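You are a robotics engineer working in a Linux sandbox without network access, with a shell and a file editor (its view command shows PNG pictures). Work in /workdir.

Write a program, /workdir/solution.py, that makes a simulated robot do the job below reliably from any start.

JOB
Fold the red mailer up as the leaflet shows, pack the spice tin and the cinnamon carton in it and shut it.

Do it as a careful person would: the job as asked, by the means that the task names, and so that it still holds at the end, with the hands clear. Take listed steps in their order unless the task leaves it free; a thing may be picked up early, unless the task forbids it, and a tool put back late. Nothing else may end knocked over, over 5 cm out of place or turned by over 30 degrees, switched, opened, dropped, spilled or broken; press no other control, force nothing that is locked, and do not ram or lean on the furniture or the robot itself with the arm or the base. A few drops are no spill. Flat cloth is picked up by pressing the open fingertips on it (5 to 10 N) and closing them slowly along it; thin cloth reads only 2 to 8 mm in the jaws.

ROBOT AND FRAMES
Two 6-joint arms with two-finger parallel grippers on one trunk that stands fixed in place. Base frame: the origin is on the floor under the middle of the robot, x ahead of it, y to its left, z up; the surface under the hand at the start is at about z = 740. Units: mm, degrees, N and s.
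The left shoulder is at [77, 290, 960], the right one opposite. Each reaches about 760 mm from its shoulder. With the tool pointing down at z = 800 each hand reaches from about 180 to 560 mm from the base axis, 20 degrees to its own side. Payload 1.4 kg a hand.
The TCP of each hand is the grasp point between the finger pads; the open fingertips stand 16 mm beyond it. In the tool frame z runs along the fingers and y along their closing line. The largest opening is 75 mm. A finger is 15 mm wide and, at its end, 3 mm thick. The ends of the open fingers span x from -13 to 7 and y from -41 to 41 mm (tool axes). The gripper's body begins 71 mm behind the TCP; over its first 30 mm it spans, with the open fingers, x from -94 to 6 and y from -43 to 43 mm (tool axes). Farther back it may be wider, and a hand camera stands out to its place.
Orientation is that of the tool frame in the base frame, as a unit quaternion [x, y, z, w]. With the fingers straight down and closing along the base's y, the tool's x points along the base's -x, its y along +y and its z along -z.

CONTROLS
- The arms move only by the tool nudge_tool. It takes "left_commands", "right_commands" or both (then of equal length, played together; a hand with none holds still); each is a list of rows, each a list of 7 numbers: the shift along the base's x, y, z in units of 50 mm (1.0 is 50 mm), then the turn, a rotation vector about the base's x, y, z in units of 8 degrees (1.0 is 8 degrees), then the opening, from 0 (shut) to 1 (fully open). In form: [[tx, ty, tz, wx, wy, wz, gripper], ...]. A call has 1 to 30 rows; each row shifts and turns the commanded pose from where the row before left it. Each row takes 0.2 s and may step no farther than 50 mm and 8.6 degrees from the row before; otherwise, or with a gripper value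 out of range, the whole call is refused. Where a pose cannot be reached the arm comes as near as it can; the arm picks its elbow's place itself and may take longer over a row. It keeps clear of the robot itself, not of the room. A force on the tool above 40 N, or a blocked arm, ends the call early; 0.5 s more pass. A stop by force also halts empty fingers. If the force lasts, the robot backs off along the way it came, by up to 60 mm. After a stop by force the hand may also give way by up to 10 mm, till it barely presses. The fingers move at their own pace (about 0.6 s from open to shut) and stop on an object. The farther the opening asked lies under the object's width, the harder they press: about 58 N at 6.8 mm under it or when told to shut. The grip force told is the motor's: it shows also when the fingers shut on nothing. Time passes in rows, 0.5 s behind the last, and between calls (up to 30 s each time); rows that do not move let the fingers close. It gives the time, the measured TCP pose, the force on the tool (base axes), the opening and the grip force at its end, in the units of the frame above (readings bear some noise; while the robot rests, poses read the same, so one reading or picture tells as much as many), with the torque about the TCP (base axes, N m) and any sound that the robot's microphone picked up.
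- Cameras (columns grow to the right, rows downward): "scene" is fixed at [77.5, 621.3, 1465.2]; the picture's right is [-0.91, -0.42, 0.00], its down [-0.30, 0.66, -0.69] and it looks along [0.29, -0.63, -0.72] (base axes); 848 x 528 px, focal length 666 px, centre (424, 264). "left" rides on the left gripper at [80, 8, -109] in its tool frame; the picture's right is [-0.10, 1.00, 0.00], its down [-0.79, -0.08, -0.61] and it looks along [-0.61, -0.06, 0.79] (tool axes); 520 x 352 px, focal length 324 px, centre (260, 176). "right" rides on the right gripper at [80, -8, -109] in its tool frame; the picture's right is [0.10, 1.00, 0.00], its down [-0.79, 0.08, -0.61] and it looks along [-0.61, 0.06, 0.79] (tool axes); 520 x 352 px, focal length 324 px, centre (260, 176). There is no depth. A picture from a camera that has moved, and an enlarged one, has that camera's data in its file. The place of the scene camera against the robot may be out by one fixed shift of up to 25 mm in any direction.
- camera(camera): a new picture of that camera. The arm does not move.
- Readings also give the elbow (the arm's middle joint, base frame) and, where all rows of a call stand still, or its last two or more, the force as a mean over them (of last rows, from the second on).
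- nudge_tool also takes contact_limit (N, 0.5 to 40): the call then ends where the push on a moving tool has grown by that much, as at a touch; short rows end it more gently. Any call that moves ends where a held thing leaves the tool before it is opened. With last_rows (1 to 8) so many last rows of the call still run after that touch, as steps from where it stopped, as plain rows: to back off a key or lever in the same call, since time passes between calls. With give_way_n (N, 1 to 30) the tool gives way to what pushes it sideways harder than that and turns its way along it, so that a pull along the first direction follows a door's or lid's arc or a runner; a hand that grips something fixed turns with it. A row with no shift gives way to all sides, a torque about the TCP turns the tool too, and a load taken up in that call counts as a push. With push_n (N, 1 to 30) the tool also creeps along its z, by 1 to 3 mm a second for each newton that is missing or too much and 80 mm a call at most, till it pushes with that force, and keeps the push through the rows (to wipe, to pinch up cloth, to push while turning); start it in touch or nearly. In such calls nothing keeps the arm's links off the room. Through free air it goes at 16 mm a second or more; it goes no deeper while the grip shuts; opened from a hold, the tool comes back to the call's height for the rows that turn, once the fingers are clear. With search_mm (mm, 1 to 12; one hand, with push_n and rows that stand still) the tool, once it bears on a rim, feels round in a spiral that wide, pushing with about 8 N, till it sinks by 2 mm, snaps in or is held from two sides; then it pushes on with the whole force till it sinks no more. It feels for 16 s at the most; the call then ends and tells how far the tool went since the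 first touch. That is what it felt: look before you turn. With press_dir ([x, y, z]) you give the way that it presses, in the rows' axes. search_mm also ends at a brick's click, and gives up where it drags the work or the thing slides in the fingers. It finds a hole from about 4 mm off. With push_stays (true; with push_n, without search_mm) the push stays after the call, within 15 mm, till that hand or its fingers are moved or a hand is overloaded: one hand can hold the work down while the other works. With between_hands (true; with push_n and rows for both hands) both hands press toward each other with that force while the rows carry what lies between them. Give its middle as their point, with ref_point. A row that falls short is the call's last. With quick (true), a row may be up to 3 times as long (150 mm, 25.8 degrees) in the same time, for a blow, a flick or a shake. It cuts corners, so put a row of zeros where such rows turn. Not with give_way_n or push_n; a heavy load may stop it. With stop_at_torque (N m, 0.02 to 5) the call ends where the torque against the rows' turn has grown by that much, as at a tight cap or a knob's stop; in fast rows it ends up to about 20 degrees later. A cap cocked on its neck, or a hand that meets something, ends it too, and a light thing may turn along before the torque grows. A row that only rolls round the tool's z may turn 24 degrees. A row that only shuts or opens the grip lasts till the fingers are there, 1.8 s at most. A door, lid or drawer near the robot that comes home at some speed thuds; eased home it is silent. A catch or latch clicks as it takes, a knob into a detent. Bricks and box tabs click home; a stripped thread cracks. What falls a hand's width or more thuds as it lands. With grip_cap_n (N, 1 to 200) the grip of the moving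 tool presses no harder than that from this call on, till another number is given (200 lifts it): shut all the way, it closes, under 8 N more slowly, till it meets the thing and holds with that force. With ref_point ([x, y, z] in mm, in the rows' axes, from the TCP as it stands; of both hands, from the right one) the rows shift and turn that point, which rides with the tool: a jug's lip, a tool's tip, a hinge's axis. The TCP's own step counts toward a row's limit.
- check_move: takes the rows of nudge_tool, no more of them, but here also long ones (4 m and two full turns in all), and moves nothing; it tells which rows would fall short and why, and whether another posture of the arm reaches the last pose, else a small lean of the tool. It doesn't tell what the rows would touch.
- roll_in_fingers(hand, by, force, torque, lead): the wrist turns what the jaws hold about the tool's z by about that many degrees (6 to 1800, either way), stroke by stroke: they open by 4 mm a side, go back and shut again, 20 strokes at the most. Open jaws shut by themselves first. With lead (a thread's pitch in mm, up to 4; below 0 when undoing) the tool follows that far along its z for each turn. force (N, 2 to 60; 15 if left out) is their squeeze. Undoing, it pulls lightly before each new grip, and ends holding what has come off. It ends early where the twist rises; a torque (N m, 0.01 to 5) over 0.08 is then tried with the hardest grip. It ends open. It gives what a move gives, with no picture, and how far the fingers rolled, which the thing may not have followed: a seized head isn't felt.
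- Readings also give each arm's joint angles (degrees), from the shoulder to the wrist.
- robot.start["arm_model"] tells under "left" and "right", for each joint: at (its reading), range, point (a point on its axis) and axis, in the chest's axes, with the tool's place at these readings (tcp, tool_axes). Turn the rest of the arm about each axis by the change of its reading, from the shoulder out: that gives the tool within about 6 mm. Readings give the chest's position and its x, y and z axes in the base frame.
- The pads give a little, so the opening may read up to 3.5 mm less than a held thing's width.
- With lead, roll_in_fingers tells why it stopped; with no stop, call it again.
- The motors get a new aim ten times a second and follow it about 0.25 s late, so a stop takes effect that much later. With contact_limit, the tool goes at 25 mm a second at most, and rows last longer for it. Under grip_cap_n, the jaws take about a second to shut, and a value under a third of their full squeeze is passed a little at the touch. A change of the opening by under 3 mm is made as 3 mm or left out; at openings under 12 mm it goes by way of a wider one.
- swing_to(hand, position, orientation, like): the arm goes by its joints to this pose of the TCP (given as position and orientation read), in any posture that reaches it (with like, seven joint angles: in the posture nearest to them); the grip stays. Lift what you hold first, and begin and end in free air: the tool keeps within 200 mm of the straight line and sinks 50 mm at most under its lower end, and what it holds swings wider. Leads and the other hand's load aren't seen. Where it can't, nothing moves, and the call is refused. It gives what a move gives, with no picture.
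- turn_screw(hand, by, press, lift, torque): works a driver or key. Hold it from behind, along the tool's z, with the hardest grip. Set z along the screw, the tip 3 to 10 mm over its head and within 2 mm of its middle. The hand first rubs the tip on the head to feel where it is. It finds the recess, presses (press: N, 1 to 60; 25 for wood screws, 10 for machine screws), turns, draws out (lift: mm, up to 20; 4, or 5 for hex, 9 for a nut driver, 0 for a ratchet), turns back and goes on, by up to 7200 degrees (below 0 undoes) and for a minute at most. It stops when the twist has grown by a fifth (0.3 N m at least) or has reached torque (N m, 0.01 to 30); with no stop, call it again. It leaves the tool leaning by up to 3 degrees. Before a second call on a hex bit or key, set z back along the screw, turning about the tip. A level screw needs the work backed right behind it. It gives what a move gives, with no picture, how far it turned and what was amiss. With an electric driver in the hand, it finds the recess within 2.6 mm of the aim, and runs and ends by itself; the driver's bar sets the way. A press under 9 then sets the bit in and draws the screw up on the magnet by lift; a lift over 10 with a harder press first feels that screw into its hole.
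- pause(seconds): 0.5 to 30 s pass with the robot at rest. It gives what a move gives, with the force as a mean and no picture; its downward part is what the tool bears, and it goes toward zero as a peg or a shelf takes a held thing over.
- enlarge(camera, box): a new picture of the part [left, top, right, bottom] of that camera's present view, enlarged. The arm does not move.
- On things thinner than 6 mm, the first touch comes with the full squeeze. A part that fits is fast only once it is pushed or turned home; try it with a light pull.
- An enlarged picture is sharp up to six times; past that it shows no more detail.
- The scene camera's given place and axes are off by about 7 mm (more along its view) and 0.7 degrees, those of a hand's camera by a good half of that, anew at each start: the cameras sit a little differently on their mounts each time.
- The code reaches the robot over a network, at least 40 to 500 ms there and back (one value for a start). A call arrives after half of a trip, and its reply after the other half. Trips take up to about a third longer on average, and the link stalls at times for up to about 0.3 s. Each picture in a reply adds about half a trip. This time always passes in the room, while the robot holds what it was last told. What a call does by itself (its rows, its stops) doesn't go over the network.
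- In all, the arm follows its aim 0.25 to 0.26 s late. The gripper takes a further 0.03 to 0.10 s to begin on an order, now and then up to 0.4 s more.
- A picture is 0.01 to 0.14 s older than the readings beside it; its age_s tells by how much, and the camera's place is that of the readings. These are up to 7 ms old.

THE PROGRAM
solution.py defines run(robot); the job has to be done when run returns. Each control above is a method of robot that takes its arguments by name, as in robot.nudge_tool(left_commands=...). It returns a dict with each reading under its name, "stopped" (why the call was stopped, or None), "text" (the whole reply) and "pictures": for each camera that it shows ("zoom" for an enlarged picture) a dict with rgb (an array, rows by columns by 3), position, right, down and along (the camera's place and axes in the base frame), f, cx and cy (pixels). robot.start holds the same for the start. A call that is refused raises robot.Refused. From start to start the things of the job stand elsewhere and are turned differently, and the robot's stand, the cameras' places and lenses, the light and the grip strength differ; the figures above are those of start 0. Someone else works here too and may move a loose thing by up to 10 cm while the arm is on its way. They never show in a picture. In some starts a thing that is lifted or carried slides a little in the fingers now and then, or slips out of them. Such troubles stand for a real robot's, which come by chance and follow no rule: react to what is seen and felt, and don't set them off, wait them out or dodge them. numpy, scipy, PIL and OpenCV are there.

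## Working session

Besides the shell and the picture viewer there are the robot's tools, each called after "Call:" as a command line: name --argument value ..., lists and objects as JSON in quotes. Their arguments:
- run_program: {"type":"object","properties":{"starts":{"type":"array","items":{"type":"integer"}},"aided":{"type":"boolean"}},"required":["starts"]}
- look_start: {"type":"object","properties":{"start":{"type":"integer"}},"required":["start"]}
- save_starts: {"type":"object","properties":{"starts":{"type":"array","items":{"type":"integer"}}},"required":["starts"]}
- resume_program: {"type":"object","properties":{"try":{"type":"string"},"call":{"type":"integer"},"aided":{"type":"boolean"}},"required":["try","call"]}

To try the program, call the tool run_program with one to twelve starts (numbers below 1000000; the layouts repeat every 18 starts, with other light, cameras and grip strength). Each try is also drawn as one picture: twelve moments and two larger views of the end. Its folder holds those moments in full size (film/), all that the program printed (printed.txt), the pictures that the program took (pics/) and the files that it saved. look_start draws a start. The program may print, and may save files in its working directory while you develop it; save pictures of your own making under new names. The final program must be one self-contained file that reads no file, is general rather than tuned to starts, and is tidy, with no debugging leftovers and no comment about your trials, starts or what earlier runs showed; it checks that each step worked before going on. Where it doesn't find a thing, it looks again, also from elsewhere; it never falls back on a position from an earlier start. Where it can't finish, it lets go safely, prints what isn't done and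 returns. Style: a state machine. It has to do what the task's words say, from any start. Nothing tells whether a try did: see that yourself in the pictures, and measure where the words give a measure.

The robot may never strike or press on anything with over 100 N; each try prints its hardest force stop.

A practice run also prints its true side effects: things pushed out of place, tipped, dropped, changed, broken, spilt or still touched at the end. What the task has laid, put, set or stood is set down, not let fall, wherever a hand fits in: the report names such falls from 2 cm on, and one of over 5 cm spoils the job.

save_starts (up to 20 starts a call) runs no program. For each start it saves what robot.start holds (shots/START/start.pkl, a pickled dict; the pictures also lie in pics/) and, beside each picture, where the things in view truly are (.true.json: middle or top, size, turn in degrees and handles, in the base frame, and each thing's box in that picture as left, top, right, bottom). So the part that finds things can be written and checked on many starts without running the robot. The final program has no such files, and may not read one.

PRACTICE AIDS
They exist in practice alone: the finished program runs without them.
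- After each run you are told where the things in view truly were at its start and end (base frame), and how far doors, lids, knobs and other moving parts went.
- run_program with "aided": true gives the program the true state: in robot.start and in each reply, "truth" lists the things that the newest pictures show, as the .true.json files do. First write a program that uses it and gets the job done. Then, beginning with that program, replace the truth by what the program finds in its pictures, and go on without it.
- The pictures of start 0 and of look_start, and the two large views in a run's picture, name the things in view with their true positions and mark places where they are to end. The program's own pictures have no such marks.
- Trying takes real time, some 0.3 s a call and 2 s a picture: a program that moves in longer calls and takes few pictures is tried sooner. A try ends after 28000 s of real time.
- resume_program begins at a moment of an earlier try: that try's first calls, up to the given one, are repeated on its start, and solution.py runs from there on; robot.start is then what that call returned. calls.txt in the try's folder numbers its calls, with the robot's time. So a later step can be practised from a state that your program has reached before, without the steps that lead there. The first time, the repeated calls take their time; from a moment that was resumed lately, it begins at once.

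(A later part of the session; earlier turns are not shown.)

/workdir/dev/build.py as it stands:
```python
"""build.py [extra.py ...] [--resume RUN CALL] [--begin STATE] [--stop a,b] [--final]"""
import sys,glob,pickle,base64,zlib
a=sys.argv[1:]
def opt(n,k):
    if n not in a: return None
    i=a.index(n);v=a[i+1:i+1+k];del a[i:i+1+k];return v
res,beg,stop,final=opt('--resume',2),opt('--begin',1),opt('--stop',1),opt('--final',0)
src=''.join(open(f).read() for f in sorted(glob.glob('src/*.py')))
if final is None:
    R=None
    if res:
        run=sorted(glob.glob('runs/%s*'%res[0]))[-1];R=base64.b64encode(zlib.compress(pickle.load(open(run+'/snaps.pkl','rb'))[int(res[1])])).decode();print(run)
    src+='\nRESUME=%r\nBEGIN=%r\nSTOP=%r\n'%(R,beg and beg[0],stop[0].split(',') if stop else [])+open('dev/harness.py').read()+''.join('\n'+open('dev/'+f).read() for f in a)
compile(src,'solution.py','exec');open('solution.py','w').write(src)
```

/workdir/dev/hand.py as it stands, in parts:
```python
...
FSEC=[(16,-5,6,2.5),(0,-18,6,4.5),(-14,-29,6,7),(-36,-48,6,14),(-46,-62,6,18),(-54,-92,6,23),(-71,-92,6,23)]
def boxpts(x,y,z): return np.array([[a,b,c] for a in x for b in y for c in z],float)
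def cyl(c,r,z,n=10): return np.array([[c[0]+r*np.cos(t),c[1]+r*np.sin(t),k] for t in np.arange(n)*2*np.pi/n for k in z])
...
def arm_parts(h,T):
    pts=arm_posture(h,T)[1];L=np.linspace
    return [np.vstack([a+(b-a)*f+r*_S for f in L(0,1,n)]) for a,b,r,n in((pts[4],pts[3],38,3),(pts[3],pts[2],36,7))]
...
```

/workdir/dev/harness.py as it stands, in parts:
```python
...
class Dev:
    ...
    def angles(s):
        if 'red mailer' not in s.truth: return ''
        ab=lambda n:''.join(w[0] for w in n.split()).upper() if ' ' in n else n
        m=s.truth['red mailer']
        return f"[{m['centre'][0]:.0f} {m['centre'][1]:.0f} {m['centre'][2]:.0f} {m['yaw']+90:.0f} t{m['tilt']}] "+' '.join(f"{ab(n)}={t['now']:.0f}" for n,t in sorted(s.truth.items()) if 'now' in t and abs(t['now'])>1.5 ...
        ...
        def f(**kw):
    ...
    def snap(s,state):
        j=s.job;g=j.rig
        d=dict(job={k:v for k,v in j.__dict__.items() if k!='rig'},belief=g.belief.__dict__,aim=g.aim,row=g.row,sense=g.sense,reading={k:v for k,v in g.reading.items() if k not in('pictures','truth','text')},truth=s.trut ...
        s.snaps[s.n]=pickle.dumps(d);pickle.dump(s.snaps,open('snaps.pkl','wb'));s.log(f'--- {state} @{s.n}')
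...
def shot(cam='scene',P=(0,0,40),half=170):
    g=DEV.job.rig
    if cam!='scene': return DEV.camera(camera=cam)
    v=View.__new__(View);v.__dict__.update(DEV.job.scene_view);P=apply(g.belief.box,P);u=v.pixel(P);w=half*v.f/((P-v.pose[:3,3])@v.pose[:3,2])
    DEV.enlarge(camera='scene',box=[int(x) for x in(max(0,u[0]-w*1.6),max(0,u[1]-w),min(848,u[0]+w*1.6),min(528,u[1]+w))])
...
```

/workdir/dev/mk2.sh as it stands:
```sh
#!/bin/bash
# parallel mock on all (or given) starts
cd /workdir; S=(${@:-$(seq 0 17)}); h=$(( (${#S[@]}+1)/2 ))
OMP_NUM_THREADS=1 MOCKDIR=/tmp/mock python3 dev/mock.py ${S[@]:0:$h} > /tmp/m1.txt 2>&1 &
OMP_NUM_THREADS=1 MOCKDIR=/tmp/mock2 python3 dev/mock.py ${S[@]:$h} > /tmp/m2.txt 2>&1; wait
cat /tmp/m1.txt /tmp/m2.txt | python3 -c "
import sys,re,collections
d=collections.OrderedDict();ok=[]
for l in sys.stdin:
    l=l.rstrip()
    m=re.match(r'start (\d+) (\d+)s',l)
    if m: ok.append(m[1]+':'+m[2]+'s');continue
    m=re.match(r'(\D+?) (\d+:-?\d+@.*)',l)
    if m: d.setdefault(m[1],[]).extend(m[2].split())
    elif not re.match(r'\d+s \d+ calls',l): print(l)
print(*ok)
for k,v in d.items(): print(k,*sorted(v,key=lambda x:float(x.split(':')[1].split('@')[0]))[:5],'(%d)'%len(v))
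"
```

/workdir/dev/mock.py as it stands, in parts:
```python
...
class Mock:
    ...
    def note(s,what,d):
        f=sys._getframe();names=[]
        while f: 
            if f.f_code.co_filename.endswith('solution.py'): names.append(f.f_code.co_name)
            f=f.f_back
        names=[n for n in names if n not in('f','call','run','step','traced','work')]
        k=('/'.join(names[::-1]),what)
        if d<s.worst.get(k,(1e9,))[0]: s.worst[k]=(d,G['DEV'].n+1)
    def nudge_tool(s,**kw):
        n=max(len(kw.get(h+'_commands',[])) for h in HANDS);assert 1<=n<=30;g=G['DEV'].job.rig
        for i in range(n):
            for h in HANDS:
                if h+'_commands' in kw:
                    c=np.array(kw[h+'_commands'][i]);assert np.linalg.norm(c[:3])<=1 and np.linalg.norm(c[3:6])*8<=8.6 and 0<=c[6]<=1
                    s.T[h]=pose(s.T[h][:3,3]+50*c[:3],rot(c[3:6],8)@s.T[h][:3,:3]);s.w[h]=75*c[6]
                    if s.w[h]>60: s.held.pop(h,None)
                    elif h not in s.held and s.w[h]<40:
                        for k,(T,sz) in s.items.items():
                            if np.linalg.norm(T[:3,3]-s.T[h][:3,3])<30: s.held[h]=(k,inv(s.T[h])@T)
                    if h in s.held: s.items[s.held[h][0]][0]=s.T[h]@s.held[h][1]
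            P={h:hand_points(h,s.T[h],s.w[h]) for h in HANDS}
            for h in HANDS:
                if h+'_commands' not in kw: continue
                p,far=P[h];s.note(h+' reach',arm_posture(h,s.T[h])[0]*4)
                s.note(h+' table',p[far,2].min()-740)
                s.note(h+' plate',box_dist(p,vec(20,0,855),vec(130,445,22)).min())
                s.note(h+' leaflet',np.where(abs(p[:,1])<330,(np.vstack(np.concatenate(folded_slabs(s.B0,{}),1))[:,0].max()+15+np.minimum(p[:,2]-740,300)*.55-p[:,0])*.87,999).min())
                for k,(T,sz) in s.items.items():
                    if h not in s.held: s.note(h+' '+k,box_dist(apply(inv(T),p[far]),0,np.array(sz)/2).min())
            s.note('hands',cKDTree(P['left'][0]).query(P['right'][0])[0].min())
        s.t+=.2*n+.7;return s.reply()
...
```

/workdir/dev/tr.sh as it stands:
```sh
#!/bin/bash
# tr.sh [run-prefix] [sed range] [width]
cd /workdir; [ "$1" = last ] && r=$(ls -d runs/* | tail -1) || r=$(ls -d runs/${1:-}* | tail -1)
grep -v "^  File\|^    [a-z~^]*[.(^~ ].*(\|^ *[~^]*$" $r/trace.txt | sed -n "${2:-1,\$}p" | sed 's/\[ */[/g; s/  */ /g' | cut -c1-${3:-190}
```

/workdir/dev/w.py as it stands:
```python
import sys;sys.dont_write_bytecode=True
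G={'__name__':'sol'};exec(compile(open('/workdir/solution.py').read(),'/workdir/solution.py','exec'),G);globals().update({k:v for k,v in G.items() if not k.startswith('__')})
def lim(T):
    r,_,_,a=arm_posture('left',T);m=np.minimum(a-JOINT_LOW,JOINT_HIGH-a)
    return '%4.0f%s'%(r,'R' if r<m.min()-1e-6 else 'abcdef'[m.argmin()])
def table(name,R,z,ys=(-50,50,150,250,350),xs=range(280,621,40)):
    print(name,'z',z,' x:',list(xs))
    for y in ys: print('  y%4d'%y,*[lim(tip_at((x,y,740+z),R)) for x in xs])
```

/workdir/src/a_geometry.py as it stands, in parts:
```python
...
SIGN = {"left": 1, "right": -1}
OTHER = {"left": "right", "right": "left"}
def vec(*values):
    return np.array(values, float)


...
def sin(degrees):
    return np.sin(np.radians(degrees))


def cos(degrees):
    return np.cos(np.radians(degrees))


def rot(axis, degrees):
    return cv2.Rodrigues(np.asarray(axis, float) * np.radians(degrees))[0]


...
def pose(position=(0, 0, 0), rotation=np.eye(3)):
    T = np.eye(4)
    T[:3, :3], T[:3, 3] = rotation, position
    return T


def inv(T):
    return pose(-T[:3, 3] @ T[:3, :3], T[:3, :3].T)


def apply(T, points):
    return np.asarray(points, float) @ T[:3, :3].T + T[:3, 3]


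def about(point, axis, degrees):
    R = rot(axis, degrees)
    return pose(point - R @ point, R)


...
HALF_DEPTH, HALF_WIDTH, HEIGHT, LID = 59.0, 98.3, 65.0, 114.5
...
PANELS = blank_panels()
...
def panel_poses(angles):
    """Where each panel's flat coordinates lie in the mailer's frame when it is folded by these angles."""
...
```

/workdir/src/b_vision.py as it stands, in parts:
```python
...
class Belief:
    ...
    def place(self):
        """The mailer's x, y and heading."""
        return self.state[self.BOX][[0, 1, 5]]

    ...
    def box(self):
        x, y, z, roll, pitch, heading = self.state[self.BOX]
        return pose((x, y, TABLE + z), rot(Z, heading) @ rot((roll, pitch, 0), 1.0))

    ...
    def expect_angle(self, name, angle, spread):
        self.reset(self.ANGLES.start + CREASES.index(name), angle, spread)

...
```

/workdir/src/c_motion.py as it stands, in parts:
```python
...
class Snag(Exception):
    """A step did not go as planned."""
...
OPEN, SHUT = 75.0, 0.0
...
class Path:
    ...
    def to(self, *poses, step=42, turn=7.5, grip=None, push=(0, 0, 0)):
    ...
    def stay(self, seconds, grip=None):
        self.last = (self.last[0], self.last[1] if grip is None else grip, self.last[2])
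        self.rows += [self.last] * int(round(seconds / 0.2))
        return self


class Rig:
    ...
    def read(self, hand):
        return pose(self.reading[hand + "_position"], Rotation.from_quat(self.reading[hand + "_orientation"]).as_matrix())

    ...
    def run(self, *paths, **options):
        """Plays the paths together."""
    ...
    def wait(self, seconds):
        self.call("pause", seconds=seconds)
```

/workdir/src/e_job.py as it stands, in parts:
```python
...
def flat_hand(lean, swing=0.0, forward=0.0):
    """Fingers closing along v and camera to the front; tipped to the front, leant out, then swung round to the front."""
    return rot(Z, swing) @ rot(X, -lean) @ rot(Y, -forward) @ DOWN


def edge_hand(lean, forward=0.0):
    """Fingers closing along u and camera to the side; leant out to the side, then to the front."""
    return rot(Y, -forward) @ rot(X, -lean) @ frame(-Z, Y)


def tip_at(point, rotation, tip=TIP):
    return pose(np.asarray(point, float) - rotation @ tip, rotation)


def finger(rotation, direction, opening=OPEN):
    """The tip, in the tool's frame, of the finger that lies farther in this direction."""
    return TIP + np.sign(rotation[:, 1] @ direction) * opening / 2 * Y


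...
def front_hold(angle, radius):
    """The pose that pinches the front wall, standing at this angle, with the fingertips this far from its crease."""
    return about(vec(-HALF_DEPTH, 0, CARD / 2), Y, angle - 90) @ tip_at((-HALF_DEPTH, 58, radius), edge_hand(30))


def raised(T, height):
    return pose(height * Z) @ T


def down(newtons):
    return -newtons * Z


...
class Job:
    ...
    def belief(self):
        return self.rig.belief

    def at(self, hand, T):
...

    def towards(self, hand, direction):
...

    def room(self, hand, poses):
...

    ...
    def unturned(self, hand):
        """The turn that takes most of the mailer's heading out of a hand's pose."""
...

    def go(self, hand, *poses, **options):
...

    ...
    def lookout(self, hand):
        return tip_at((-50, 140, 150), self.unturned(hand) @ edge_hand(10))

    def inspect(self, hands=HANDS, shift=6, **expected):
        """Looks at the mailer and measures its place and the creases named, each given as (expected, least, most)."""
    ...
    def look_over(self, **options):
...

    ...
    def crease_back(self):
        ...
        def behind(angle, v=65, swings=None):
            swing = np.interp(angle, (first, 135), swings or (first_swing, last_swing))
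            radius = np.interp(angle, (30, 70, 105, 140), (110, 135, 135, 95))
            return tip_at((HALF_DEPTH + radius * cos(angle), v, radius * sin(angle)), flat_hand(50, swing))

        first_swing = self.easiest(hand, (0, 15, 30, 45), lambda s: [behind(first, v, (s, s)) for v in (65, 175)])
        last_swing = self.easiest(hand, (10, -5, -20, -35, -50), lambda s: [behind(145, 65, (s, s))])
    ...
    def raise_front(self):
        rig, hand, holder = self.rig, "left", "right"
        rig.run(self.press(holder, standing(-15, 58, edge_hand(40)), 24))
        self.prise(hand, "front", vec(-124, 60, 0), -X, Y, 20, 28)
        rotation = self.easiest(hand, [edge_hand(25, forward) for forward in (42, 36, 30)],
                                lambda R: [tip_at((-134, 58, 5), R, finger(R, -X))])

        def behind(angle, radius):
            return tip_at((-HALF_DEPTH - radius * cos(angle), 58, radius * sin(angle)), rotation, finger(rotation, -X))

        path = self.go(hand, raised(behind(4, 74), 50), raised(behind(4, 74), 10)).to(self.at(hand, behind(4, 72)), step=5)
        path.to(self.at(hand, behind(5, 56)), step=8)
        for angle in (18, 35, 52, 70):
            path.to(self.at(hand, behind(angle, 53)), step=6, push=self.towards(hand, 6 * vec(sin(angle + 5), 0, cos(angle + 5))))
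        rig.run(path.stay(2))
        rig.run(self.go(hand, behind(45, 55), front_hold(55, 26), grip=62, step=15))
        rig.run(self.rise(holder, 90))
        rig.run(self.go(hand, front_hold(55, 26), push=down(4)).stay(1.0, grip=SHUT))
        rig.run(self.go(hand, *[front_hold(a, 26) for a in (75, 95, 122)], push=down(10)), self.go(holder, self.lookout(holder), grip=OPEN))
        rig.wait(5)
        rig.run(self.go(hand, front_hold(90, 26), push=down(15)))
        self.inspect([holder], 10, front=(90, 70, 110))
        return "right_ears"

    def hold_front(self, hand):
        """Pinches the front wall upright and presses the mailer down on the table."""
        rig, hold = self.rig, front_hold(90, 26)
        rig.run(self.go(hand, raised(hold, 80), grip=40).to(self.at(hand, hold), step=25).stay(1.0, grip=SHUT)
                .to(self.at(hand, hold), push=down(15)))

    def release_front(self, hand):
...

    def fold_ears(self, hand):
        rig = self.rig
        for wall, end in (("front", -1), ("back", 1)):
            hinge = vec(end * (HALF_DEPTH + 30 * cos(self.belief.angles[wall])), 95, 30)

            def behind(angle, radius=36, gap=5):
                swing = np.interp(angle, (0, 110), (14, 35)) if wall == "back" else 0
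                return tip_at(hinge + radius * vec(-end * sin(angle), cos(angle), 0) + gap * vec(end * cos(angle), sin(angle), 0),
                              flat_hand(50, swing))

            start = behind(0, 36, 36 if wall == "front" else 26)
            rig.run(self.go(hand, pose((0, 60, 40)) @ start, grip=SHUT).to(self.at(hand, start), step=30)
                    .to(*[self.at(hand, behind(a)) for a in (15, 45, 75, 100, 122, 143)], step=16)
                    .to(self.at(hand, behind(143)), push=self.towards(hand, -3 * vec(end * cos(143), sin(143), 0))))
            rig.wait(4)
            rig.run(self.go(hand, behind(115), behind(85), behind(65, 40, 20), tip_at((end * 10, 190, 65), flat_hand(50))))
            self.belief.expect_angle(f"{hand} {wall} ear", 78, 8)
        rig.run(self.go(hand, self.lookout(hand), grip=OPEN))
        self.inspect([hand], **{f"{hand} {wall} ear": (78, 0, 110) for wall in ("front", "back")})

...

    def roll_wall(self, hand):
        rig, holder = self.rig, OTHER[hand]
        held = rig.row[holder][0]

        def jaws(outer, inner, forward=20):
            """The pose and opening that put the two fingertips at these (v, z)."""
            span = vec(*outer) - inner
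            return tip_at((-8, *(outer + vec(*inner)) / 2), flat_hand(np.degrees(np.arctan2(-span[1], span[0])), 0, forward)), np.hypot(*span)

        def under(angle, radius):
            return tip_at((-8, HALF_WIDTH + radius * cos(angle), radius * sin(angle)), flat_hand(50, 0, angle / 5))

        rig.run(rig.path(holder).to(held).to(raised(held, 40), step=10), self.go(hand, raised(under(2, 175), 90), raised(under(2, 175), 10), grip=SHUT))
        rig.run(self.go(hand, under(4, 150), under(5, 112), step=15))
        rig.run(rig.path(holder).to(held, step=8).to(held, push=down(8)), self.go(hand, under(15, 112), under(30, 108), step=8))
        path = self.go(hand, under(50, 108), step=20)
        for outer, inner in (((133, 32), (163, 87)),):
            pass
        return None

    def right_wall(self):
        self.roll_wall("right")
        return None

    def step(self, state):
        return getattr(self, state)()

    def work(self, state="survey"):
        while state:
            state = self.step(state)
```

View /workdir/pics/m.png

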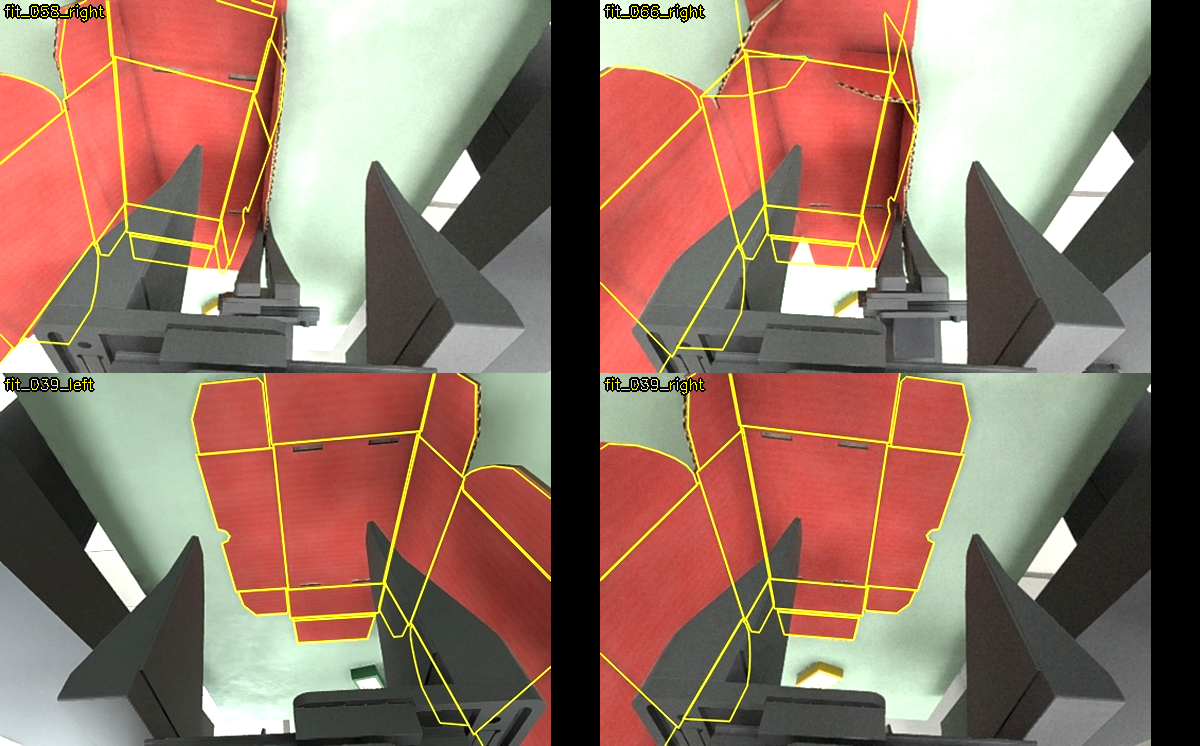

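```bash
cd /workdir && python3 - <<'E'
s=open('src/e_job.py').read()
s=s.replace("return tip_at((-50, 140, 150), self.unturned(hand) @ edge_hand(10))","return tip_at((-40, 175, 165), self.unturned(hand) @ edge_hand(0))")
s=s.replace('''        rig.run(self.go(hand, *[front_hold(a, 26) for a in (75, 95, 122)], push=down(10)), self.go(holder, self.lookout(holder), grip=OPEN))
        rig.wait(5)
        rig.run(self.go(hand, front_hold(90, 26), push=down(15)))
        self.inspect([holder], 10, front=(90, 70, 110))
''','''        rig.run(self.go(hand, *[front_hold(a, 26) for a in (75, 92, 104)], push=down(5)), self.go(holder, self.lookout(holder), grip=OPEN))
        rig.wait(3)
        rig.run(self.go(hand, front_hold(92, 26), push=down(5)).to(self.at(hand, front_hold(92, 26)), push=down(18)))
        self.inspect([holder], 8, front=(90, 78, 102), back=(76, 56, 92))
''')
s=s.replace("rig, hold = self.rig, front_hold(90, 26)","rig, hold = self.rig, front_hold(92, 26)").replace("push=down(15)))","push=down(18)))")
a=s.index("    def roll_wall(self");b=s.index("    def step(self")
s=s[:a]+'''    def roll_wall(self, hand):
        """Swings a side flap up and rolls it over the ears with one finger while the other keeps the outer wall upright."""
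        rig, holder, u = self.rig, OTHER[hand], -22
        held = rig.row[holder][0]
        tilted = about(self.at(holder, pose((0, HALF_WIDTH, 0)))[:3, 3], SIGN[hand] * self.belief.box[:3, 0], 10) @ held

        def jaws(v, z, lean, opening):
            rotation = flat_hand(lean, 0, np.interp(lean, (0, 50), (14, 5)))
            return self.at(hand, tip_at((u, v, z), rotation, finger(rotation, -Y, opening)))

        def pushing(newtons, angle):
            return self.towards(hand, newtons * vec(0, -sin(angle), cos(angle)))

        rig.run(rig.path(holder).to(held, push=down(3)).to(tilted, turn=3, push=down(3)),
                rig.path(hand).to(jaws(246, 110, 45, 0), jaws(246, 30, 45, 0), grip=SHUT).to(jaws(244, 12, 45, 0), step=10))
        rig.run(rig.path(hand).to(jaws(203, 12, 48, 0), step=12))
        rig.run(rig.path(holder).to(held, turn=3, push=down(3)).to(held, push=down(18)))
        path = rig.path(hand)
        for angle, opening in ((15, 0), (30, 0), (45, 0), (62, 58), (78, 58), (92, 58)):
            path.to(jaws(HALF_WIDTH + 105 * cos(angle), 105 * sin(angle), 50, opening), step=12, grip=opening, push=pushing(2.5, angle))
            if angle in (45, 92):
                rig.run(path)
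                path = rig.path(hand)
        for roll, lean, opening, newtons in ((22, 56, 58, 5), (45, 56, 57, 6), (68, 46, 56, 6), (90, 32, 53, 6), (106, 25, 50, 5),
                                             (122, 17, 43, 4), (137, 12, 36, 3), (152, 6, 28, 2), (167, 2, 19, 0), (180, 0, 9, 0)):
            v, z = vec(95, 66) + 41 * vec(-sin(roll), cos(roll)) + 4 * vec(cos(roll), sin(roll))
            path.to(jaws(v, z, lean, opening), step=6, turn=4, grip=opening, push=pushing(newtons, 90 + min(roll, 90)))
            if roll in (45, 90, 122, 152):
                rig.run(path)
                path = rig.path(hand)
        rig.run(path.stay(1.0, grip=SHUT))

    def left_wall(self):
        self.roll_wall("left")
        self.rig.run(self.rig.path("left").stay(0.6, grip=40).to(raised(self.rig.row["left"][0], 90)))
        return "right_wall"

    def right_wall(self):
        self.hold_front("left")
        self.release_front("right")
        self.roll_wall("right")
        self.rig.run(self.rig.path("right").stay(0.6, grip=40).to(raised(self.rig.row["right"][0], 90)))
        self.release_front("left")
        self.look_over()
        return None

'''+s[b:]
open('src/e_job.py','w').write(s)
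E
python3 dev/build.py && dev/mk2.sh 0 13 && python3 dev/build.py --resume 023_start0 39 --stop right_wall
```

```text
0:249s 13:284s
prise_wing/prise/try_run left reach 0:7@11 (1)
raise_front/prise hands 13:18@65 0:19@48 (2)
raise_front/prise/try_run hands 13:19@63 0:20@46 (2)
left_ears/hold_front hands 13:22@84 0:25@67 (2)
left_ears/release_front hands 13:22@85 0:25@68 (2)
right_wall/hold_front hands 13:21@105 0:22@88 (2)
right_wall/release_front hands 13:20@106 0:22@89 (2)
runs/023_start0
```

Call:
resume_program --try "023_start0" --call 39 --aided true

```text
start 0: the program ran to its end; ended at 226 s after 48 calls; force stops 0; side effects: parcel front is still touched; parcel right front ear is still touched; picture: runs/027_start0/film.png
truly, at the start (base frame, mm): red mailer middle [329.0, -13.0, 741.0], turned -80.0 degrees; spice tin middle [394.0, 370.0, 750.0], turned -121.0 degrees; red mailer inside top [333.0, -12.0, 743.0], turned -80.0 degrees; cinnamon carton middle [460.0, -387.0, 750.0], turned -71.0 degrees; red mailer left outer wall middle [307.0, 116.0, 741.0], turned to -0.0 degrees (shut 90.0, open 0.0); red mailer left wall top middle [301.0, 152.0, 741.0], turned to 0.0 degrees (shut 90.0, open 0.0); red mailer left inner wall middle [295.0, 186.0, 741.0], turned to 0.0 degrees (shut 90.0, open 0.0); red mailer left back ear middle [398.0, 122.0, 741.0], turned to 0.0 degrees (shut 90.0, open 0.0); red mailer left front ear middle [220.0, 92.0, 741.0], turned to -0.0 degrees (shut 90.0, open 0.0); red mailer right outer wall middle [351.0, -142.0, 741.0], turned to -0.0 degrees (shut 90.0, open 0.0); red mailer right front ear middle [260.0, -148.0, 741.0], turned to -0.0 degrees (shut 90.0, open 0.0); red mailer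 right wall top middle [357.0, -177.0, 741.0], turned to 0.0 degrees (shut 90.0, open 0.0); red mailer right inner wall middle [363.0, -212.0, 741.0], turned to 0.0 degrees (shut 90.0, open 0.0); red mailer front wall middle [239.0, -28.0, 741.0], turned to 0.0 degrees (shut 90.0, open 0.0); red mailer back wall middle [420.0, 2.0, 741.0], turned to -0.0 degrees (shut 90.0, open 0.0); red mailer right back ear middle [438.0, -117.0, 741.0], turned to 0.0 degrees (shut 90.0, open 0.0)
truly, at the end (base frame, mm): red mailer middle [401.0, 1.0, 741.0], turned -88.0 degrees; spice tin middle [394.0, 370.0, 750.0], turned -121.0 degrees; red mailer inside top [405.0, 2.0, 743.0], turned -88.0 degrees; red mailer right front ear middle [372.0, -101.0, 772.0], turned to 75.9 degrees (shut 90.0, open 0.0); red mailer left inner wall middle [397.0, 104.0, 820.0], turned to 31.7 degrees (shut 90.0, open 0.0); red mailer front wall middle [342.0, -1.0, 774.0], turned to 91.2 degrees (shut 90.0, open 0.0); red mailer left wall top middle [396.0, 132.0, 800.0], turned to 57.0 degrees (shut 90.0, open 0.0); red mailer right outer wall middle [405.0, -130.0, 742.0], turned to 0.8 degrees (shut 90.0, open 0.0); red mailer left front ear middle [365.0, 95.0, 772.0], turned to 90.7 degrees (shut 90.0, open 0.0); red mailer left outer wall middle [397.0, 117.0, 769.0], turned to 58.5 degrees (shut 90.0, open 0.0); red mailer right back ear middle [459.0, -95.0, 782.0], turned to 83.3 degrees (shut 90.0, open 0.0); red mailer right wall top middle [407.0, -165.0, 742.0], turned to -0.5 degrees (shut 90.0, open 0.0); red mailer left lid wing middle [516.0, 115.0, 849.0], turned to 20.3 degrees (shut 90.0, open 0.0); red mailer right inner wall middle [408.0, -201.0, 743.0], turned to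 0.6 degrees (shut 90.0, open 0.0); red mailer left back ear middle [474.0, 125.0, 767.0], turned to -3.8 degrees (shut 90.0, open 0.0); red mailer back wall middle [478.0, 4.0, 769.0], turned to 56.5 degrees (shut 90.0, open 0.0)
truly, parts that move: red mailer left outer wall turns from 90 (shut) to 0 (open) degrees: -0 at the start, -0 to 90.7 on the way, 58.5 at the end; red mailer left wall top turns from 90 (shut) to 0 (open) degrees: 0 at the start, 0 to 99.2 on the way, 57 at the end; red mailer left inner wall turns from 90 (shut) to 0 (open) degrees: 0 at the start, -0.1 to 62 on the way, 31.7 at the end; red mailer left back ear turns from 90 (shut) to 0 (open) degrees: 0 at the start, -6.2 to 0 on the way, -3.8 at the end; red mailer left front ear turns from 90 (shut) to 0 (open) degrees: -0 at the start, -0 to 172 on the way, 90.7 at the end; red mailer right outer wall turns from 90 (shut) to 0 (open) degrees: -0 at the start, -0 to 9 on the way, 0.8 at the end; red mailer right front ear turns from 90 (shut) to 0 (open) degrees: -0 at the start, -0 to 146.2 on the way, 75.9 at the end; red mailer right wall top turns from 90 (shut) to 0 (open) degrees: 0 at the start, -0.5 to 0 on the way, -0.5 at the end
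```

```bash
cd /workdir && dev/tr.sh last '18,$' 220 | grep -v "camera" | sed 's/LLW=20 //; s/RLW=-7//'
```

```text
 54 127.2 raise_front l:[-70 57 23] lag[-3 1 -1] F[-1 0 3] w2 [399 4 742 0 t0] BW=76 FW=53 
 55 129.6 raise_front l:[-41 55 30] lag[-12 3 -5] F[-3 1 8] w2 r:[-40 -174 165] lag[0 -1 0] F[-1 -1 -1] w75 [402 1 742 -1 t0] BW=75 FW=100 
 56 133.3 pause [402 1 742 -1 t0] BW=75 FW=101 
 57 135.3 raise_front l:[-49 56 29] lag[-9 2 -3] F[1 0 19] w2 [402 1 742 -1 t0] BW=75 FW=89 
 fit 0.76/94 [396. -4.7 0.6] f=99 b=72 lw=22
--- right_ears @58
 59 142.2 fold_ears r:[-34 -70 26] lag[6 1 4] F[1 -2 -1] w0 [403 1 742 0 t0] BW=75 FW=89 RFE=146 
 60 146.9 pause [403 1 742 -1 t0] BW=75 FW=89 RFE=146 
 61 148.8 fold_ears r:[-9 -190 64] lag[-1 0 1] F[-4 1 0] w0 [403 1 742 -1 t0] BW=75 FW=89 RFE=84 
 62 153.0 fold_ears r:[50 -67 37] lag[-8 -2 -7] F[0 -1 0] w0 [403 1 741 -1 t0] BW=60 FW=89 RBE=144 RFE=84 
 63 157.7 pause [403 1 741 -1 t0] BW=60 FW=89 RBE=144 RFE=84 
 64 159.9 fold_ears r:[10 -191 66] lag[0 1 -1] F[-3 2 0] w0 [403 1 742 -1 t0] BW=60 FW=89 RBE=84 RFE=84 
 65 163.5 fold_ears r:[-38 -175 163] lag[-2 0 2] F[6 2 0] w75 [403 1 742 -1 t0] BW=60 FW=89 RBE=84 RFE=84 
 fit 0.44/59 [393.5 -9.7 2.1] f=98 b=72 lw=22 rfe=76 rbe=44
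--- left_ears @66
 67 169.4 hold_front r:[-54 -60 24] lag[-4 2 2] F[0 -1 20] w2 [404 2 742 1 t0] BW=60 FW=90 RBE=83 RFE=80 
 68 172.4 release_front l:[-57 67 103] lag[-3 -1 3] F[-1 1 -3] w40 [404 2 741 1 t0] BW=60 FW=90 RBE=83 RFE=79 
 69 178.6 fold_ears l:[-37 66 28] lag[8 3 2] F[5 0 -2] w0 [404 2 741 1 t0] BW=60 FW=90 LFE=172 RBE=83 RFE=79 
 70 183.3 pause [404 2 741 1 t0] BW=61 FW=90 LFE=172 RBE=83 RFE=79 
 71 185.1 fold_ears l:[-7 190 62] lag[-3 0 3] F[-1 -1 -1] w0 [404 2 741 1 t0] BW=61 FW=90 LFE=100 RBE=83 RFE=78 
 72 189.3 fold_ears l:[54 67 38] lag[-11 2 -8] F[1 1 0] w0 [404 2 741 1 t0] BW=58 FW=90 LFE=100 RBE=83 RFE=77 
 73 194.1 pause [404 2 741 1 t0] BW=58 FW=90 LFE=100 RBE=83 RFE=77 
 74 196.2 fold_ears l:[11 189 66] lag[-1 1 -1] F[-1 -1 0] w0 [404 2 741 1 t0] BW=58 FW=90 LFE=100 RBE=83 RFE=77 
 75 199.8 fold_ears l:[-40 175 165] lag[0 0 0] F[4 -1 0] w74 [404 2 741 1 t0] BW=58 FW=90 LFE=100 RBE=83 RFE=77 
 fit 0.71/70 [401.2 -4.6 0.6] f=98 b=72 lfe=76 lw=22 rfe=76 rbe=44
--- left_wall @76
 77 204.8 roll_wall l:[-22 245 13] lag[0 -1 -1] F[0 0 3] w0 r:[-60 -72 31] lag[-4 2 1] F[2 2 1] w2 [400 1 757 2 t9] BW=58 FW=90 LFE=100 RBE=83 RFE=77  ROW=9
 78 206.3 roll_wall l:[-22 207 11] lag[0 -4 1] F[1 2 1] w0 [400 1 757 2 t9] BW=59 FW=90 LFE=100 RBE=83 RFE=77  ROW=9
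 79 208.8 roll_wall r:[-62 -68 24] lag[-3 4 2] F[-3 -5 19] w2 [400 1 741 2 t0] BW=59 FW=91 LBE=-4 LFE=100 LIW=8 LOW=12 LWT=8 RBE=83 RFE=76 
 80 211.1 roll_wall l:[-20 170 76] lag[-2 2 -2] F[3 3 -1] w0 [400 1 741 2 t0] BW=59 FW=91 LBE=-6 LFE=100 LIW=7 LOW=42 LWT=9 RBE=83 RFE=76 
 81 213.3 roll_wall l:[-25 110 84] lag[3 3 -2] F[2 2 -1] w58 [400 1 741 2 t0] BW=59 FW=91 LBE=-3 LFE=100 LIW=6 LOW=90 LWT=7 RBE=83 RFE=76 
 82 215.3 roll_wall l:[-24 83 73] lag[2 2 2] F[1 4 4] w58 [400 1 741 2 t0] BW=56 FW=91 LBE=-3 LFE=100 LIW=13 LOW=91 LWT=34 RBE=83 RFE=76 
 83 217.6 roll_wall l:[-26 81 46] lag[4 -4 10] F[2 1 -2] w53 [400 1 741 2 t0] BW=56 FW=91 LBE=-2 LFE=102 LIW=9 LOW=91 LWT=93 RBE=83 RFE=76 
 84 219.3 roll_wall l:[-25 81 40] lag[3 -2 2] F[-3 3 4] w43 [400 1 741 2 t0] BW=56 FW=91 LBE=-2 LFE=100 LIW=24 LOW=91 LWT=99 RBE=83 RFE=76 
 85 221.6 roll_wall l:[-24 87 32] lag[2 -1 -2] F[2 0 3] w26 [401 1 741 2 t0] BW=56 FW=91 LBE=-2 LFE=95 LIW=54 LOW=90 LWT=99 RBE=83 RFE=76 
 86 223.9 roll_wall l:[-24 90 32] lag[2 6 -7] F[-1 6 6] w20 [401 1 742 2 t0] BW=56 FW=91 LBE=-2 LFE=92 LIW=62 LOW=90 LWT=98 RBE=83 RFE=76 
 87 226.1 left_wall l:[-25 93 117] lag[3 3 -2] F[2 -1 -2] w40 [401 1 741 2 t0] BW=56 FW=91 LBE=-4 LFE=91 LIW=32 LOW=59 LWT=57 RBE=83 RFE=76 
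--- end @87
```

```bash
cd /workdir && cat dev/hand.py && python3 - <<'E'
s=open('dev/mock.py').read()
s=s.replace("""                for k,(T,sz) in s.items.items():
                    if h not in s.held""","""                if g.belief.place.any() and g.belief.angles['back']>60:
                    Ps=panel_poses(g.belief.angles);d=1e9
                    for nm in('lid','tuck','left wing','right wing'):
                        q=apply(inv(g.belief.box@Ps[nm]),p);ol=PANELS[nm][3];q=q[(abs(q[:,2])<25)&(q[:,:2]>ol.min(0)-20).all(1)&(q[:,:2]<ol.max(0)+20).all(1)]
                        if len(q):
                            e=np.array([-cv2.pointPolygonTest(np.float32(ol),(float(a),float(b)),True) for a,b in q[:,:2]]);d=min(d,np.hypot(np.maximum(e,0),q[:,2]-1.4).min())
                    s.note(h+' lid',d)
                for k,(T,sz) in s.items.items():
                    if h not in s.held""")
open('dev/mock.py','w').write(s)
s=open('src/e_job.py').read()
s=s.replace("swing = np.interp(angle, (0, 110), (14, 35)) if wall == \"back\" else 0","swing = np.interp(angle, (10, 100), (14, 56)) if wall == \"back\" else 0")
s=s.replace("for a in (15, 45, 75, 100, 122, 143)], step=16)\n                    .to(self.at(hand, behind(143)), push=self.towards(hand, -3 * vec(end * cos(143), sin(143), 0))))","for a in (15, 45, 75, 100, 122, 145)], step=16)\n                    .to(self.at(hand, behind(145)), push=self.towards(hand, -3 * vec(end * cos(145), sin(145), 0))))")
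s=s.replace("self.inspect([holder], 8, front=(90, 78, 102), back=(76, 56, 92))","self.belief.expect_angle(\"front\", 90, 1.5)\n        self.inspect([holder], 8, back=(76, 56, 92))")
open('src/e_job.py','w').write(s)
E
python3 dev/build.py && dev/mk2.sh 0 13
```

```text
from scipy.spatial import cKDTree
FSEC=[(16,-5,6,2.5),(0,-18,6,4.5),(-14,-29,6,7),(-36,-48,6,14),(-46,-62,6,18),(-54,-92,6,23),(-71,-92,6,23)]
def boxpts(x,y,z): return np.array([[a,b,c] for a in x for b in y for c in z],float)
def cyl(c,r,z,n=10): return np.array([[c[0]+r*np.cos(t),c[1]+r*np.sin(t),k] for t in np.arange(n)*2*np.pi/n for k in z])
def hand_parts(h,w):
    P=[]
    for sg in(1,-1):
        for a,b in zip(FSEC,FSEC[1:]): P.append(np.vstack([boxpts(s[1:3],[sg*w/2,sg*(w/2+s[3])],[s[0]]) for s in(a,b)]))
    cy=8*SIGN[h];L=np.linspace
    return P+[boxpts(L(-94,6,5),L(-43,43,4),[-71,-101]),cyl([-44,0],30,L(-101,-195,5)),boxpts([70,98],[cy-12,cy+12],[-103,-131]),boxpts(L(-20,80,5),[cy-7,cy+7],[-114,-126])]
_S=np.array([[np.cos(a)*np.cos(b),np.sin(a)*np.cos(b),np.sin(b)] for a in np.arange(8)*np.pi/4 for b in(-.9,0,.9)])
def arm_parts(h,T):
    pts=arm_posture(h,T)[1];L=np.linspace
    return [np.vstack([a+(b-a)*f+r*_S for f in L(0,1,n)]) for a,b,r,n in((pts[4],pts[3],38,3),(pts[3],pts[2],36,7))]
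def hand_points(h,T,w):
    p=np.vstack(hand_parts(h,w));a=np.vstack(arm_parts(h,T))
    return np.vstack([apply(T,p),a]),np.r_[p[:,2]<-30,np.ones(len(a),bool)]
def box_dist(p,c,half):
    d=abs(p-c)-half;return np.linalg.norm(np.maximum(d,0),axis=1)+np.minimum(d.max(1),0)
0:250s 13:285s
prise_wing/prise/try_run left reach 0:7@11 (1)
centre left lid 0:0@33 (1)
raise_front/prise hands 13:18@65 0:19@48 (2)
raise_front/prise/try_run hands 13:19@63 0:20@46 (2)
right_ears/fold_ears right lid 13:1@76 0:2@59 (2)
left_ears/hold_front hands 13:22@84 0:25@67 (2)
left_ears/release_front hands 13:22@85 0:25@68 (2)
left_ears/fold_ears left lid 0:1@69 13:3@86 (2)
left_wall/roll_wall left lid 0:0@83 13:12@100 (2)
left_wall left lid 0:3@87 (1)
right_wall/hold_front hands 13:21@105 0:22@88 (2)
right_wall/release_front hands 13:20@106 0:22@89 (2)
right_wall/roll_wall right lid 13:0@112 0:11@96 (2)
centre right lid 13:0@50 (1)
right_wall right lid 13:6@117 (1)
```

```bash
cd /workdir && cat > dev/cl.py <<'E'
exec(open('/workdir/dev/w.py').read());exec(open('/workdir/dev/hand.py').read())
import itertools
np.set_printoptions(precision=0,suppress=True,linewidth=200)
def dense(h,w):
    P=[]
    for sg in(1,-1):
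        for z in np.r_[np.arange(16,-71,-5.),-54,-71]:
            s=[np.interp(-z,[-f[0] for f in FSEC],[f[i] for f in FSEC]) for i in(1,2,3)]
            P.append(boxpts(np.linspace(s[0],s[1],2+int((s[1]-s[0])/9)),[sg*w/2,sg*(w/2+s[2])],[z]))
    cy=8*SIGN[h];L=np.linspace
    return np.vstack(P+[boxpts(L(-94,6,9),L(-43,43,8),[-71,-86,-101]),cyl([-44,0],30,L(-101,-195,8)),boxpts([70,84,98],[cy-12,cy+12],[-103,-117,-131]),boxpts(L(-20,80,8),[cy-7,cy+7],[-114,-126])])
def poly_dist(q,ol):
    a,b=ol,np.roll(ol,-1,0);d=b-a;r=q[:,None,:]-a;t=np.clip((r*d).sum(2)/(d*d).sum(1),0,1);e=np.linalg.norm(r-t[...,None]*d,axis=2).min(1)
    cr=((a[:,1]>q[:,None,1])!=(b[:,1]>q[:,None,1]))&(q[:,None,0]<a[:,0]+(q[:,None,1]-a[:,1])*d[:,0]/(d[:,1]+1e-12))
    return np.where(cr.sum(1)%2==1,0,e)
def panel_clear(p,angles,names):
    Ps=panel_poses(angles);out=[]
    for nm in names:
        q=apply(inv(Ps[nm]),p);out.append(np.hypot(poly_dist(q[:,:2],PANELS[nm][3]),q[:,2]-1.4).min()-1.4)
    return min(out)
BOX=lambda x=395,y=0,hd=0:pose((x,y,740),rot(Z,hd))
def pts(T,w=0,skip=0,h='left'):
    p=dense('left',w);p=apply(T,p[p[:,2]<=16-skip])
    a=apply(inv(BOX()),np.vstack(arm_parts('left',BOX()@T)));p=np.vstack([p,a])
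    return p if h=='left' else p*(1,-1,1)
def rm(T,xs=(385,415)): return min(room('left',BOX(x)@T) for x in xs)
def hands(p,q): return cKDTree(p).query(q)[0].min()
LIDS=('lid','tuck','left wing','right wing')
E
cat > /tmp/o1.py <<'E'
exec(open('/workdir/dev/cl.py').read())
H=pts(front_hold(92,26),2,h='right')
for wall,end in(('front',-1),('back',1)):
  for ang in(0,45,90,120,150):
    res=[]
    hinge=vec(end*(59+30*cos(90 if end<0 else 76)),95,30);gap=5 if ang else (36 if end<0 else 24)
    tip=hinge+36*vec(-end*sin(ang),cos(ang),0)+gap*vec(end*cos(ang),sin(ang),0)
    for lean,sw,fw in itertools.product((40,50,60),(0,15,30,45,60),(0,15,30)):
        T=tip_at(tip,flat_hand(lean,sw,fw));p=pts(T,0,25)
        c=[min(panel_clear(p,{'back':76,'left wing':w},LIDS) for w in(-5,22)),panel_clear(p,{'back':76,'front':90,'left front ear':88 if end>0 else 0},['back','front']+(['left front ear'] if end>0 else ['left back ear'])),p[:,2].min(),hands(p,H),rm(T)*2]
        res.append((min(c),lean,sw,fw,np.array(c)))
    res.sort(key=lambda r:-r[0]);print(wall,ang,*[f'{r[1:4]}{r[4]}' for r in res[:4]])
E
python3 dev/build.py && python3 /tmp/o1.py
```

```text
front 0 (40, 0, 0)[ 66.  46.  45. 166.  44.] (50, 0, 0)[ 71.  50.  41. 179.  44.] (60, 0, 0)[ 79.  53.  36. 183.  44.] (40, 15, 0)[ 83.  54.  45. 166.  19.]
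front 45 (50, 15, 0)[ 50.  43.  41. 171.  73.] (50, 0, 15)[ 51.  42.  40. 171.  67.] (50, 30, 0)[ 76.  40.  41. 168.  52.] (40, 0, 15)[ 39.  39.  44. 157.  67.]
front 90 (60, 15, 0)[ 39.  33.  36. 154.  68.] (60, 0, 15)[ 37.  32.  34. 155.  69.] (60, 30, 0)[ 64.  28.  36. 152.  52.] (50, 30, 0)[ 48.  28.  41. 144.  59.]
front 120 (60, 15, 0)[ 23.  23.  36. 139.  72.] (60, 0, 15)[ 25.  22.  34. 140.  72.] (50, 0, 15)[ 18.  20.  40. 130.  75.] (40, 0, 15)[ 20.  18.  44. 114.  79.]
front 150 (60, 15, 0)[ 24.   9.  36. 128.  70.] (50, 15, 0)[ 21.   9.  41. 116.  73.] (40, 15, 0)[ 20.   9.  45. 100.  77.] (40, 0, 0)[  7.  17.  45. 101. 100.]
back 0 (60, 15, 0)[ 41.  52.  36. 213.  63.] (60, 30, 0)[ 36.  49.  36. 187.  81.] (60, 0, 0)[ 41.  55.  36. 216.  36.] (60, 0, 15)[ 42.  52.  34. 212.  63.]
back 45 (50, 45, 0)[ 43.  48.  41. 133.  71.] (50, 30, 15)[ 43.  45.  40. 139.  66.] (50, 0, 30)[ 40.  49.  38. 168.  77.] (50, 15, 30)[ 45.  43.  38. 154.  59.]
back 90 (60, 30, 0)[ 38.  26.  36. 159.  78.] (60, 15, 0)[ 25.  31.  36. 163.  67.] (60, 15, 15)[ 36.  24.  34. 157.  74.] (60, 0, 15)[ 24.  30.  34. 163.  68.]
back 120 (60, 30, 0)[ 21.  18.  36. 141.  80.] (60, 15, 15)[ 19.  17.  34. 139.  75.] (60, 0, 30)[ 22.  15.  29. 139.  59.] (60, 45, 0)[ 37.  10.  36. 109.  48.]
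back 150 (60, 30, 15)[ 17.   7.  34. 102.  47.] (60, 15, 30)[ 17.   7.  29. 112.  33.] (60, 45, 0)[19.  7. 36. 93. 53.] (40, 60, 0)[ 7. 12. 45. 35. 64.]
```

```bash
cd /workdir && python3 - <<'E'
s=open('src/e_job.py').read()
s=s.replace("swing = np.interp(angle, (10, 100), (14, 56)) if wall == \"back\" else 0","swing = np.interp(angle, (10, 120), (15, 42) if wall == \"back\" else (0, 18))")
s=s.replace("flat_hand(50, swing))\n\n            start","flat_hand(57, swing))\n\n            start")
s=s.replace("tip_at((end * 10, 190, 65), flat_hand(50))","tip_at((end * 10, 185, 55), flat_hand(57, 15))")
s=s.replace("np.interp(lean, (0, 50), (14, 5))","np.interp(lean, (0, 50), (20, 10))")
s=s.replace("        rig.run(path.stay(1.0, grip=SHUT))\n","        self.path_left, self.jaws = None, None\n        self.click(hand, jaws, path)\n\n    def click(self, hand, jaws, path):\n        self.rig.run(path.stay(1.0, grip=SHUT))\n")
open('src/e_job.py','w').write(s)
E
cat > dev/x4.py <<'E'
def click(self,hand,jaws,path):
    rig=self.rig;DEV.snap('exp');shot(P=(0,80,40),half=80);shot(hand)
    rig.run(path.stay(1.0,grip=SHUT));shot(P=(0,80,40),half=80);shot(hand)
    for dz,lean in((-6,0),(-6,-8),(6,8),(0,0)):
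        rig.run(rig.path(hand).to(jaws(100,26+dz,lean,0),step=4,turn=3).stay(.4))
    raise Snag('x')
Job.click=click
E
python3 dev/build.py && dev/mk2.sh 0 13 | grep lid; python3 dev/build.py x4.py --resume 027_start0 58
```

```text
centre left lid 0:0@33 (1)
left_wall/roll_wall left lid 0:2@84 (1)
centre right lid 13:0@50 (1)
right_ears/fold_ears right lid 13:12@79 (1)
right_wall/roll_wall right lid 13:5@113 (1)
runs/027_start0
```

Call:
resume_program --try "027_start0" --call 58 --aided true

```text
start 0: the program ran to its end; ended at 221 s after 27 calls; force stops 0; side effects: parcel front is still touched; parcel left side is still touched; parcel left inner is still touched; picture: runs/028_start0/film.png
truly, at the start (base frame, mm): red mailer middle [329.0, -13.0, 741.0], turned -80.0 degrees; spice tin middle [394.0, 370.0, 750.0], turned -121.0 degrees; red mailer inside top [333.0, -12.0, 743.0], turned -80.0 degrees; cinnamon carton middle [460.0, -387.0, 750.0], turned -71.0 degrees; red mailer left outer wall middle [307.0, 116.0, 741.0], turned to -0.0 degrees (shut 90.0, open 0.0); red mailer left wall top middle [301.0, 152.0, 741.0], turned to 0.0 degrees (shut 90.0, open 0.0); red mailer left inner wall middle [295.0, 186.0, 741.0], turned to 0.0 degrees (shut 90.0, open 0.0); red mailer left back ear middle [398.0, 122.0, 741.0], turned to 0.0 degrees (shut 90.0, open 0.0); red mailer left front ear middle [220.0, 92.0, 741.0], turned to -0.0 degrees (shut 90.0, open 0.0); red mailer right outer wall middle [351.0, -142.0, 741.0], turned to -0.0 degrees (shut 90.0, open 0.0); red mailer right front ear middle [260.0, -148.0, 741.0], turned to -0.0 degrees (shut 90.0, open 0.0); red mailer right wall top middle [357.0,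 -177.0, 741.0], turned to 0.0 degrees (shut 90.0, open 0.0); red mailer right inner wall middle [363.0, -212.0, 741.0], turned to 0.0 degrees (shut 90.0, open 0.0); red mailer front wall middle [239.0, -28.0, 741.0], turned to 0.0 degrees (shut 90.0, open 0.0); red mailer back wall middle [420.0, 2.0, 741.0], turned to -0.0 degrees (shut 90.0, open 0.0); red mailer right back ear middle [438.0, -117.0, 741.0], turned to 0.0 degrees (shut 90.0, open 0.0)
truly, at the end (base frame, mm): red mailer middle [402.0, 1.0, 741.0], turned -89.0 degrees; spice tin middle [394.0, 370.0, 750.0], turned -121.0 degrees; red mailer inside top [406.0, 1.0, 743.0], turned -89.0 degrees; red mailer left front ear middle [367.0, 94.0, 772.0], turned to 93.0 degrees (shut 90.0, open 0.0); red mailer left inner wall middle [400.0, 77.0, 777.0], turned to 52.0 degrees (shut 90.0, open 0.0); red mailer left outer wall middle [399.0, 99.0, 774.0], turned to 90.4 degrees (shut 90.0, open 0.0); red mailer left wall top middle [400.0, 95.0, 806.0], turned to 99.2 degrees (shut 90.0, open 0.0); red mailer right front ear middle [372.0, -97.0, 772.0], turned to 85.8 degrees (shut 90.0, open 0.0); red mailer front wall middle [343.0, -1.0, 774.0], turned to 91.1 degrees (shut 90.0, open 0.0); red mailer right outer wall middle [405.0, -130.0, 742.0], turned to 0.7 degrees (shut 90.0, open 0.0); red mailer left back ear middle [476.0, 124.0, 767.0], turned to -2.3 degrees (shut 90.0, open 0.0); red mailer right back ear middle [459.0, -96.0, 782.0], turned to 82.4 degrees (shut 90.0, open 0.0); red mailer right wall top middle [406.0, -166.0, 742.0], turned to -0.4 degrees (shut 90.0, open 0.0); red mailer back wall middle [479.0, 3.0, 769.0], turned to 56.2 degrees (shut 90.0, open 0.0); red mailer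 right inner wall middle [407.0, -201.0, 743.0], turned to 0.6 degrees (shut 90.0, open 0.0); red mailer left lid wing middle [519.0, 113.0, 849.0], turned to 20.3 degrees (shut 90.0, open 0.0)
truly, parts that move: red mailer left outer wall turns from 90 (shut) to 0 (open) degrees: -0 at the start, -0 to 90.5 on the way, 90.4 at the end; red mailer left wall top turns from 90 (shut) to 0 (open) degrees: 0 at the start, 0 to 99.6 on the way, 99.2 at the end; red mailer left inner wall turns from 90 (shut) to 0 (open) degrees: 0 at the start, -0.1 to 52 on the way, 52 at the end; red mailer left back ear turns from 90 (shut) to 0 (open) degrees: 0 at the start, -6.4 to 0 on the way, -2.3 at the end; red mailer left front ear turns from 90 (shut) to 0 (open) degrees: -0 at the start, -0 to 160.1 on the way, 93 at the end; red mailer right outer wall turns from 90 (shut) to 0 (open) degrees: -0 at the start, -0 to 9.1 on the way, 0.7 at the end; red mailer right front ear turns from 90 (shut) to 0 (open) degrees: -0 at the start, -0 to 148.7 on the way, 85.8 at the end; red mailer right wall top turns from 90 (shut) to 0 (open) degrees: 0 at the start, -0.5 to 0 on the way, -0.4 at the end
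AttributeError: Can't get local object 'run.<locals>.traced' in ['step', 'left_wall', 'roll_wall', 'click', 'snap']
```

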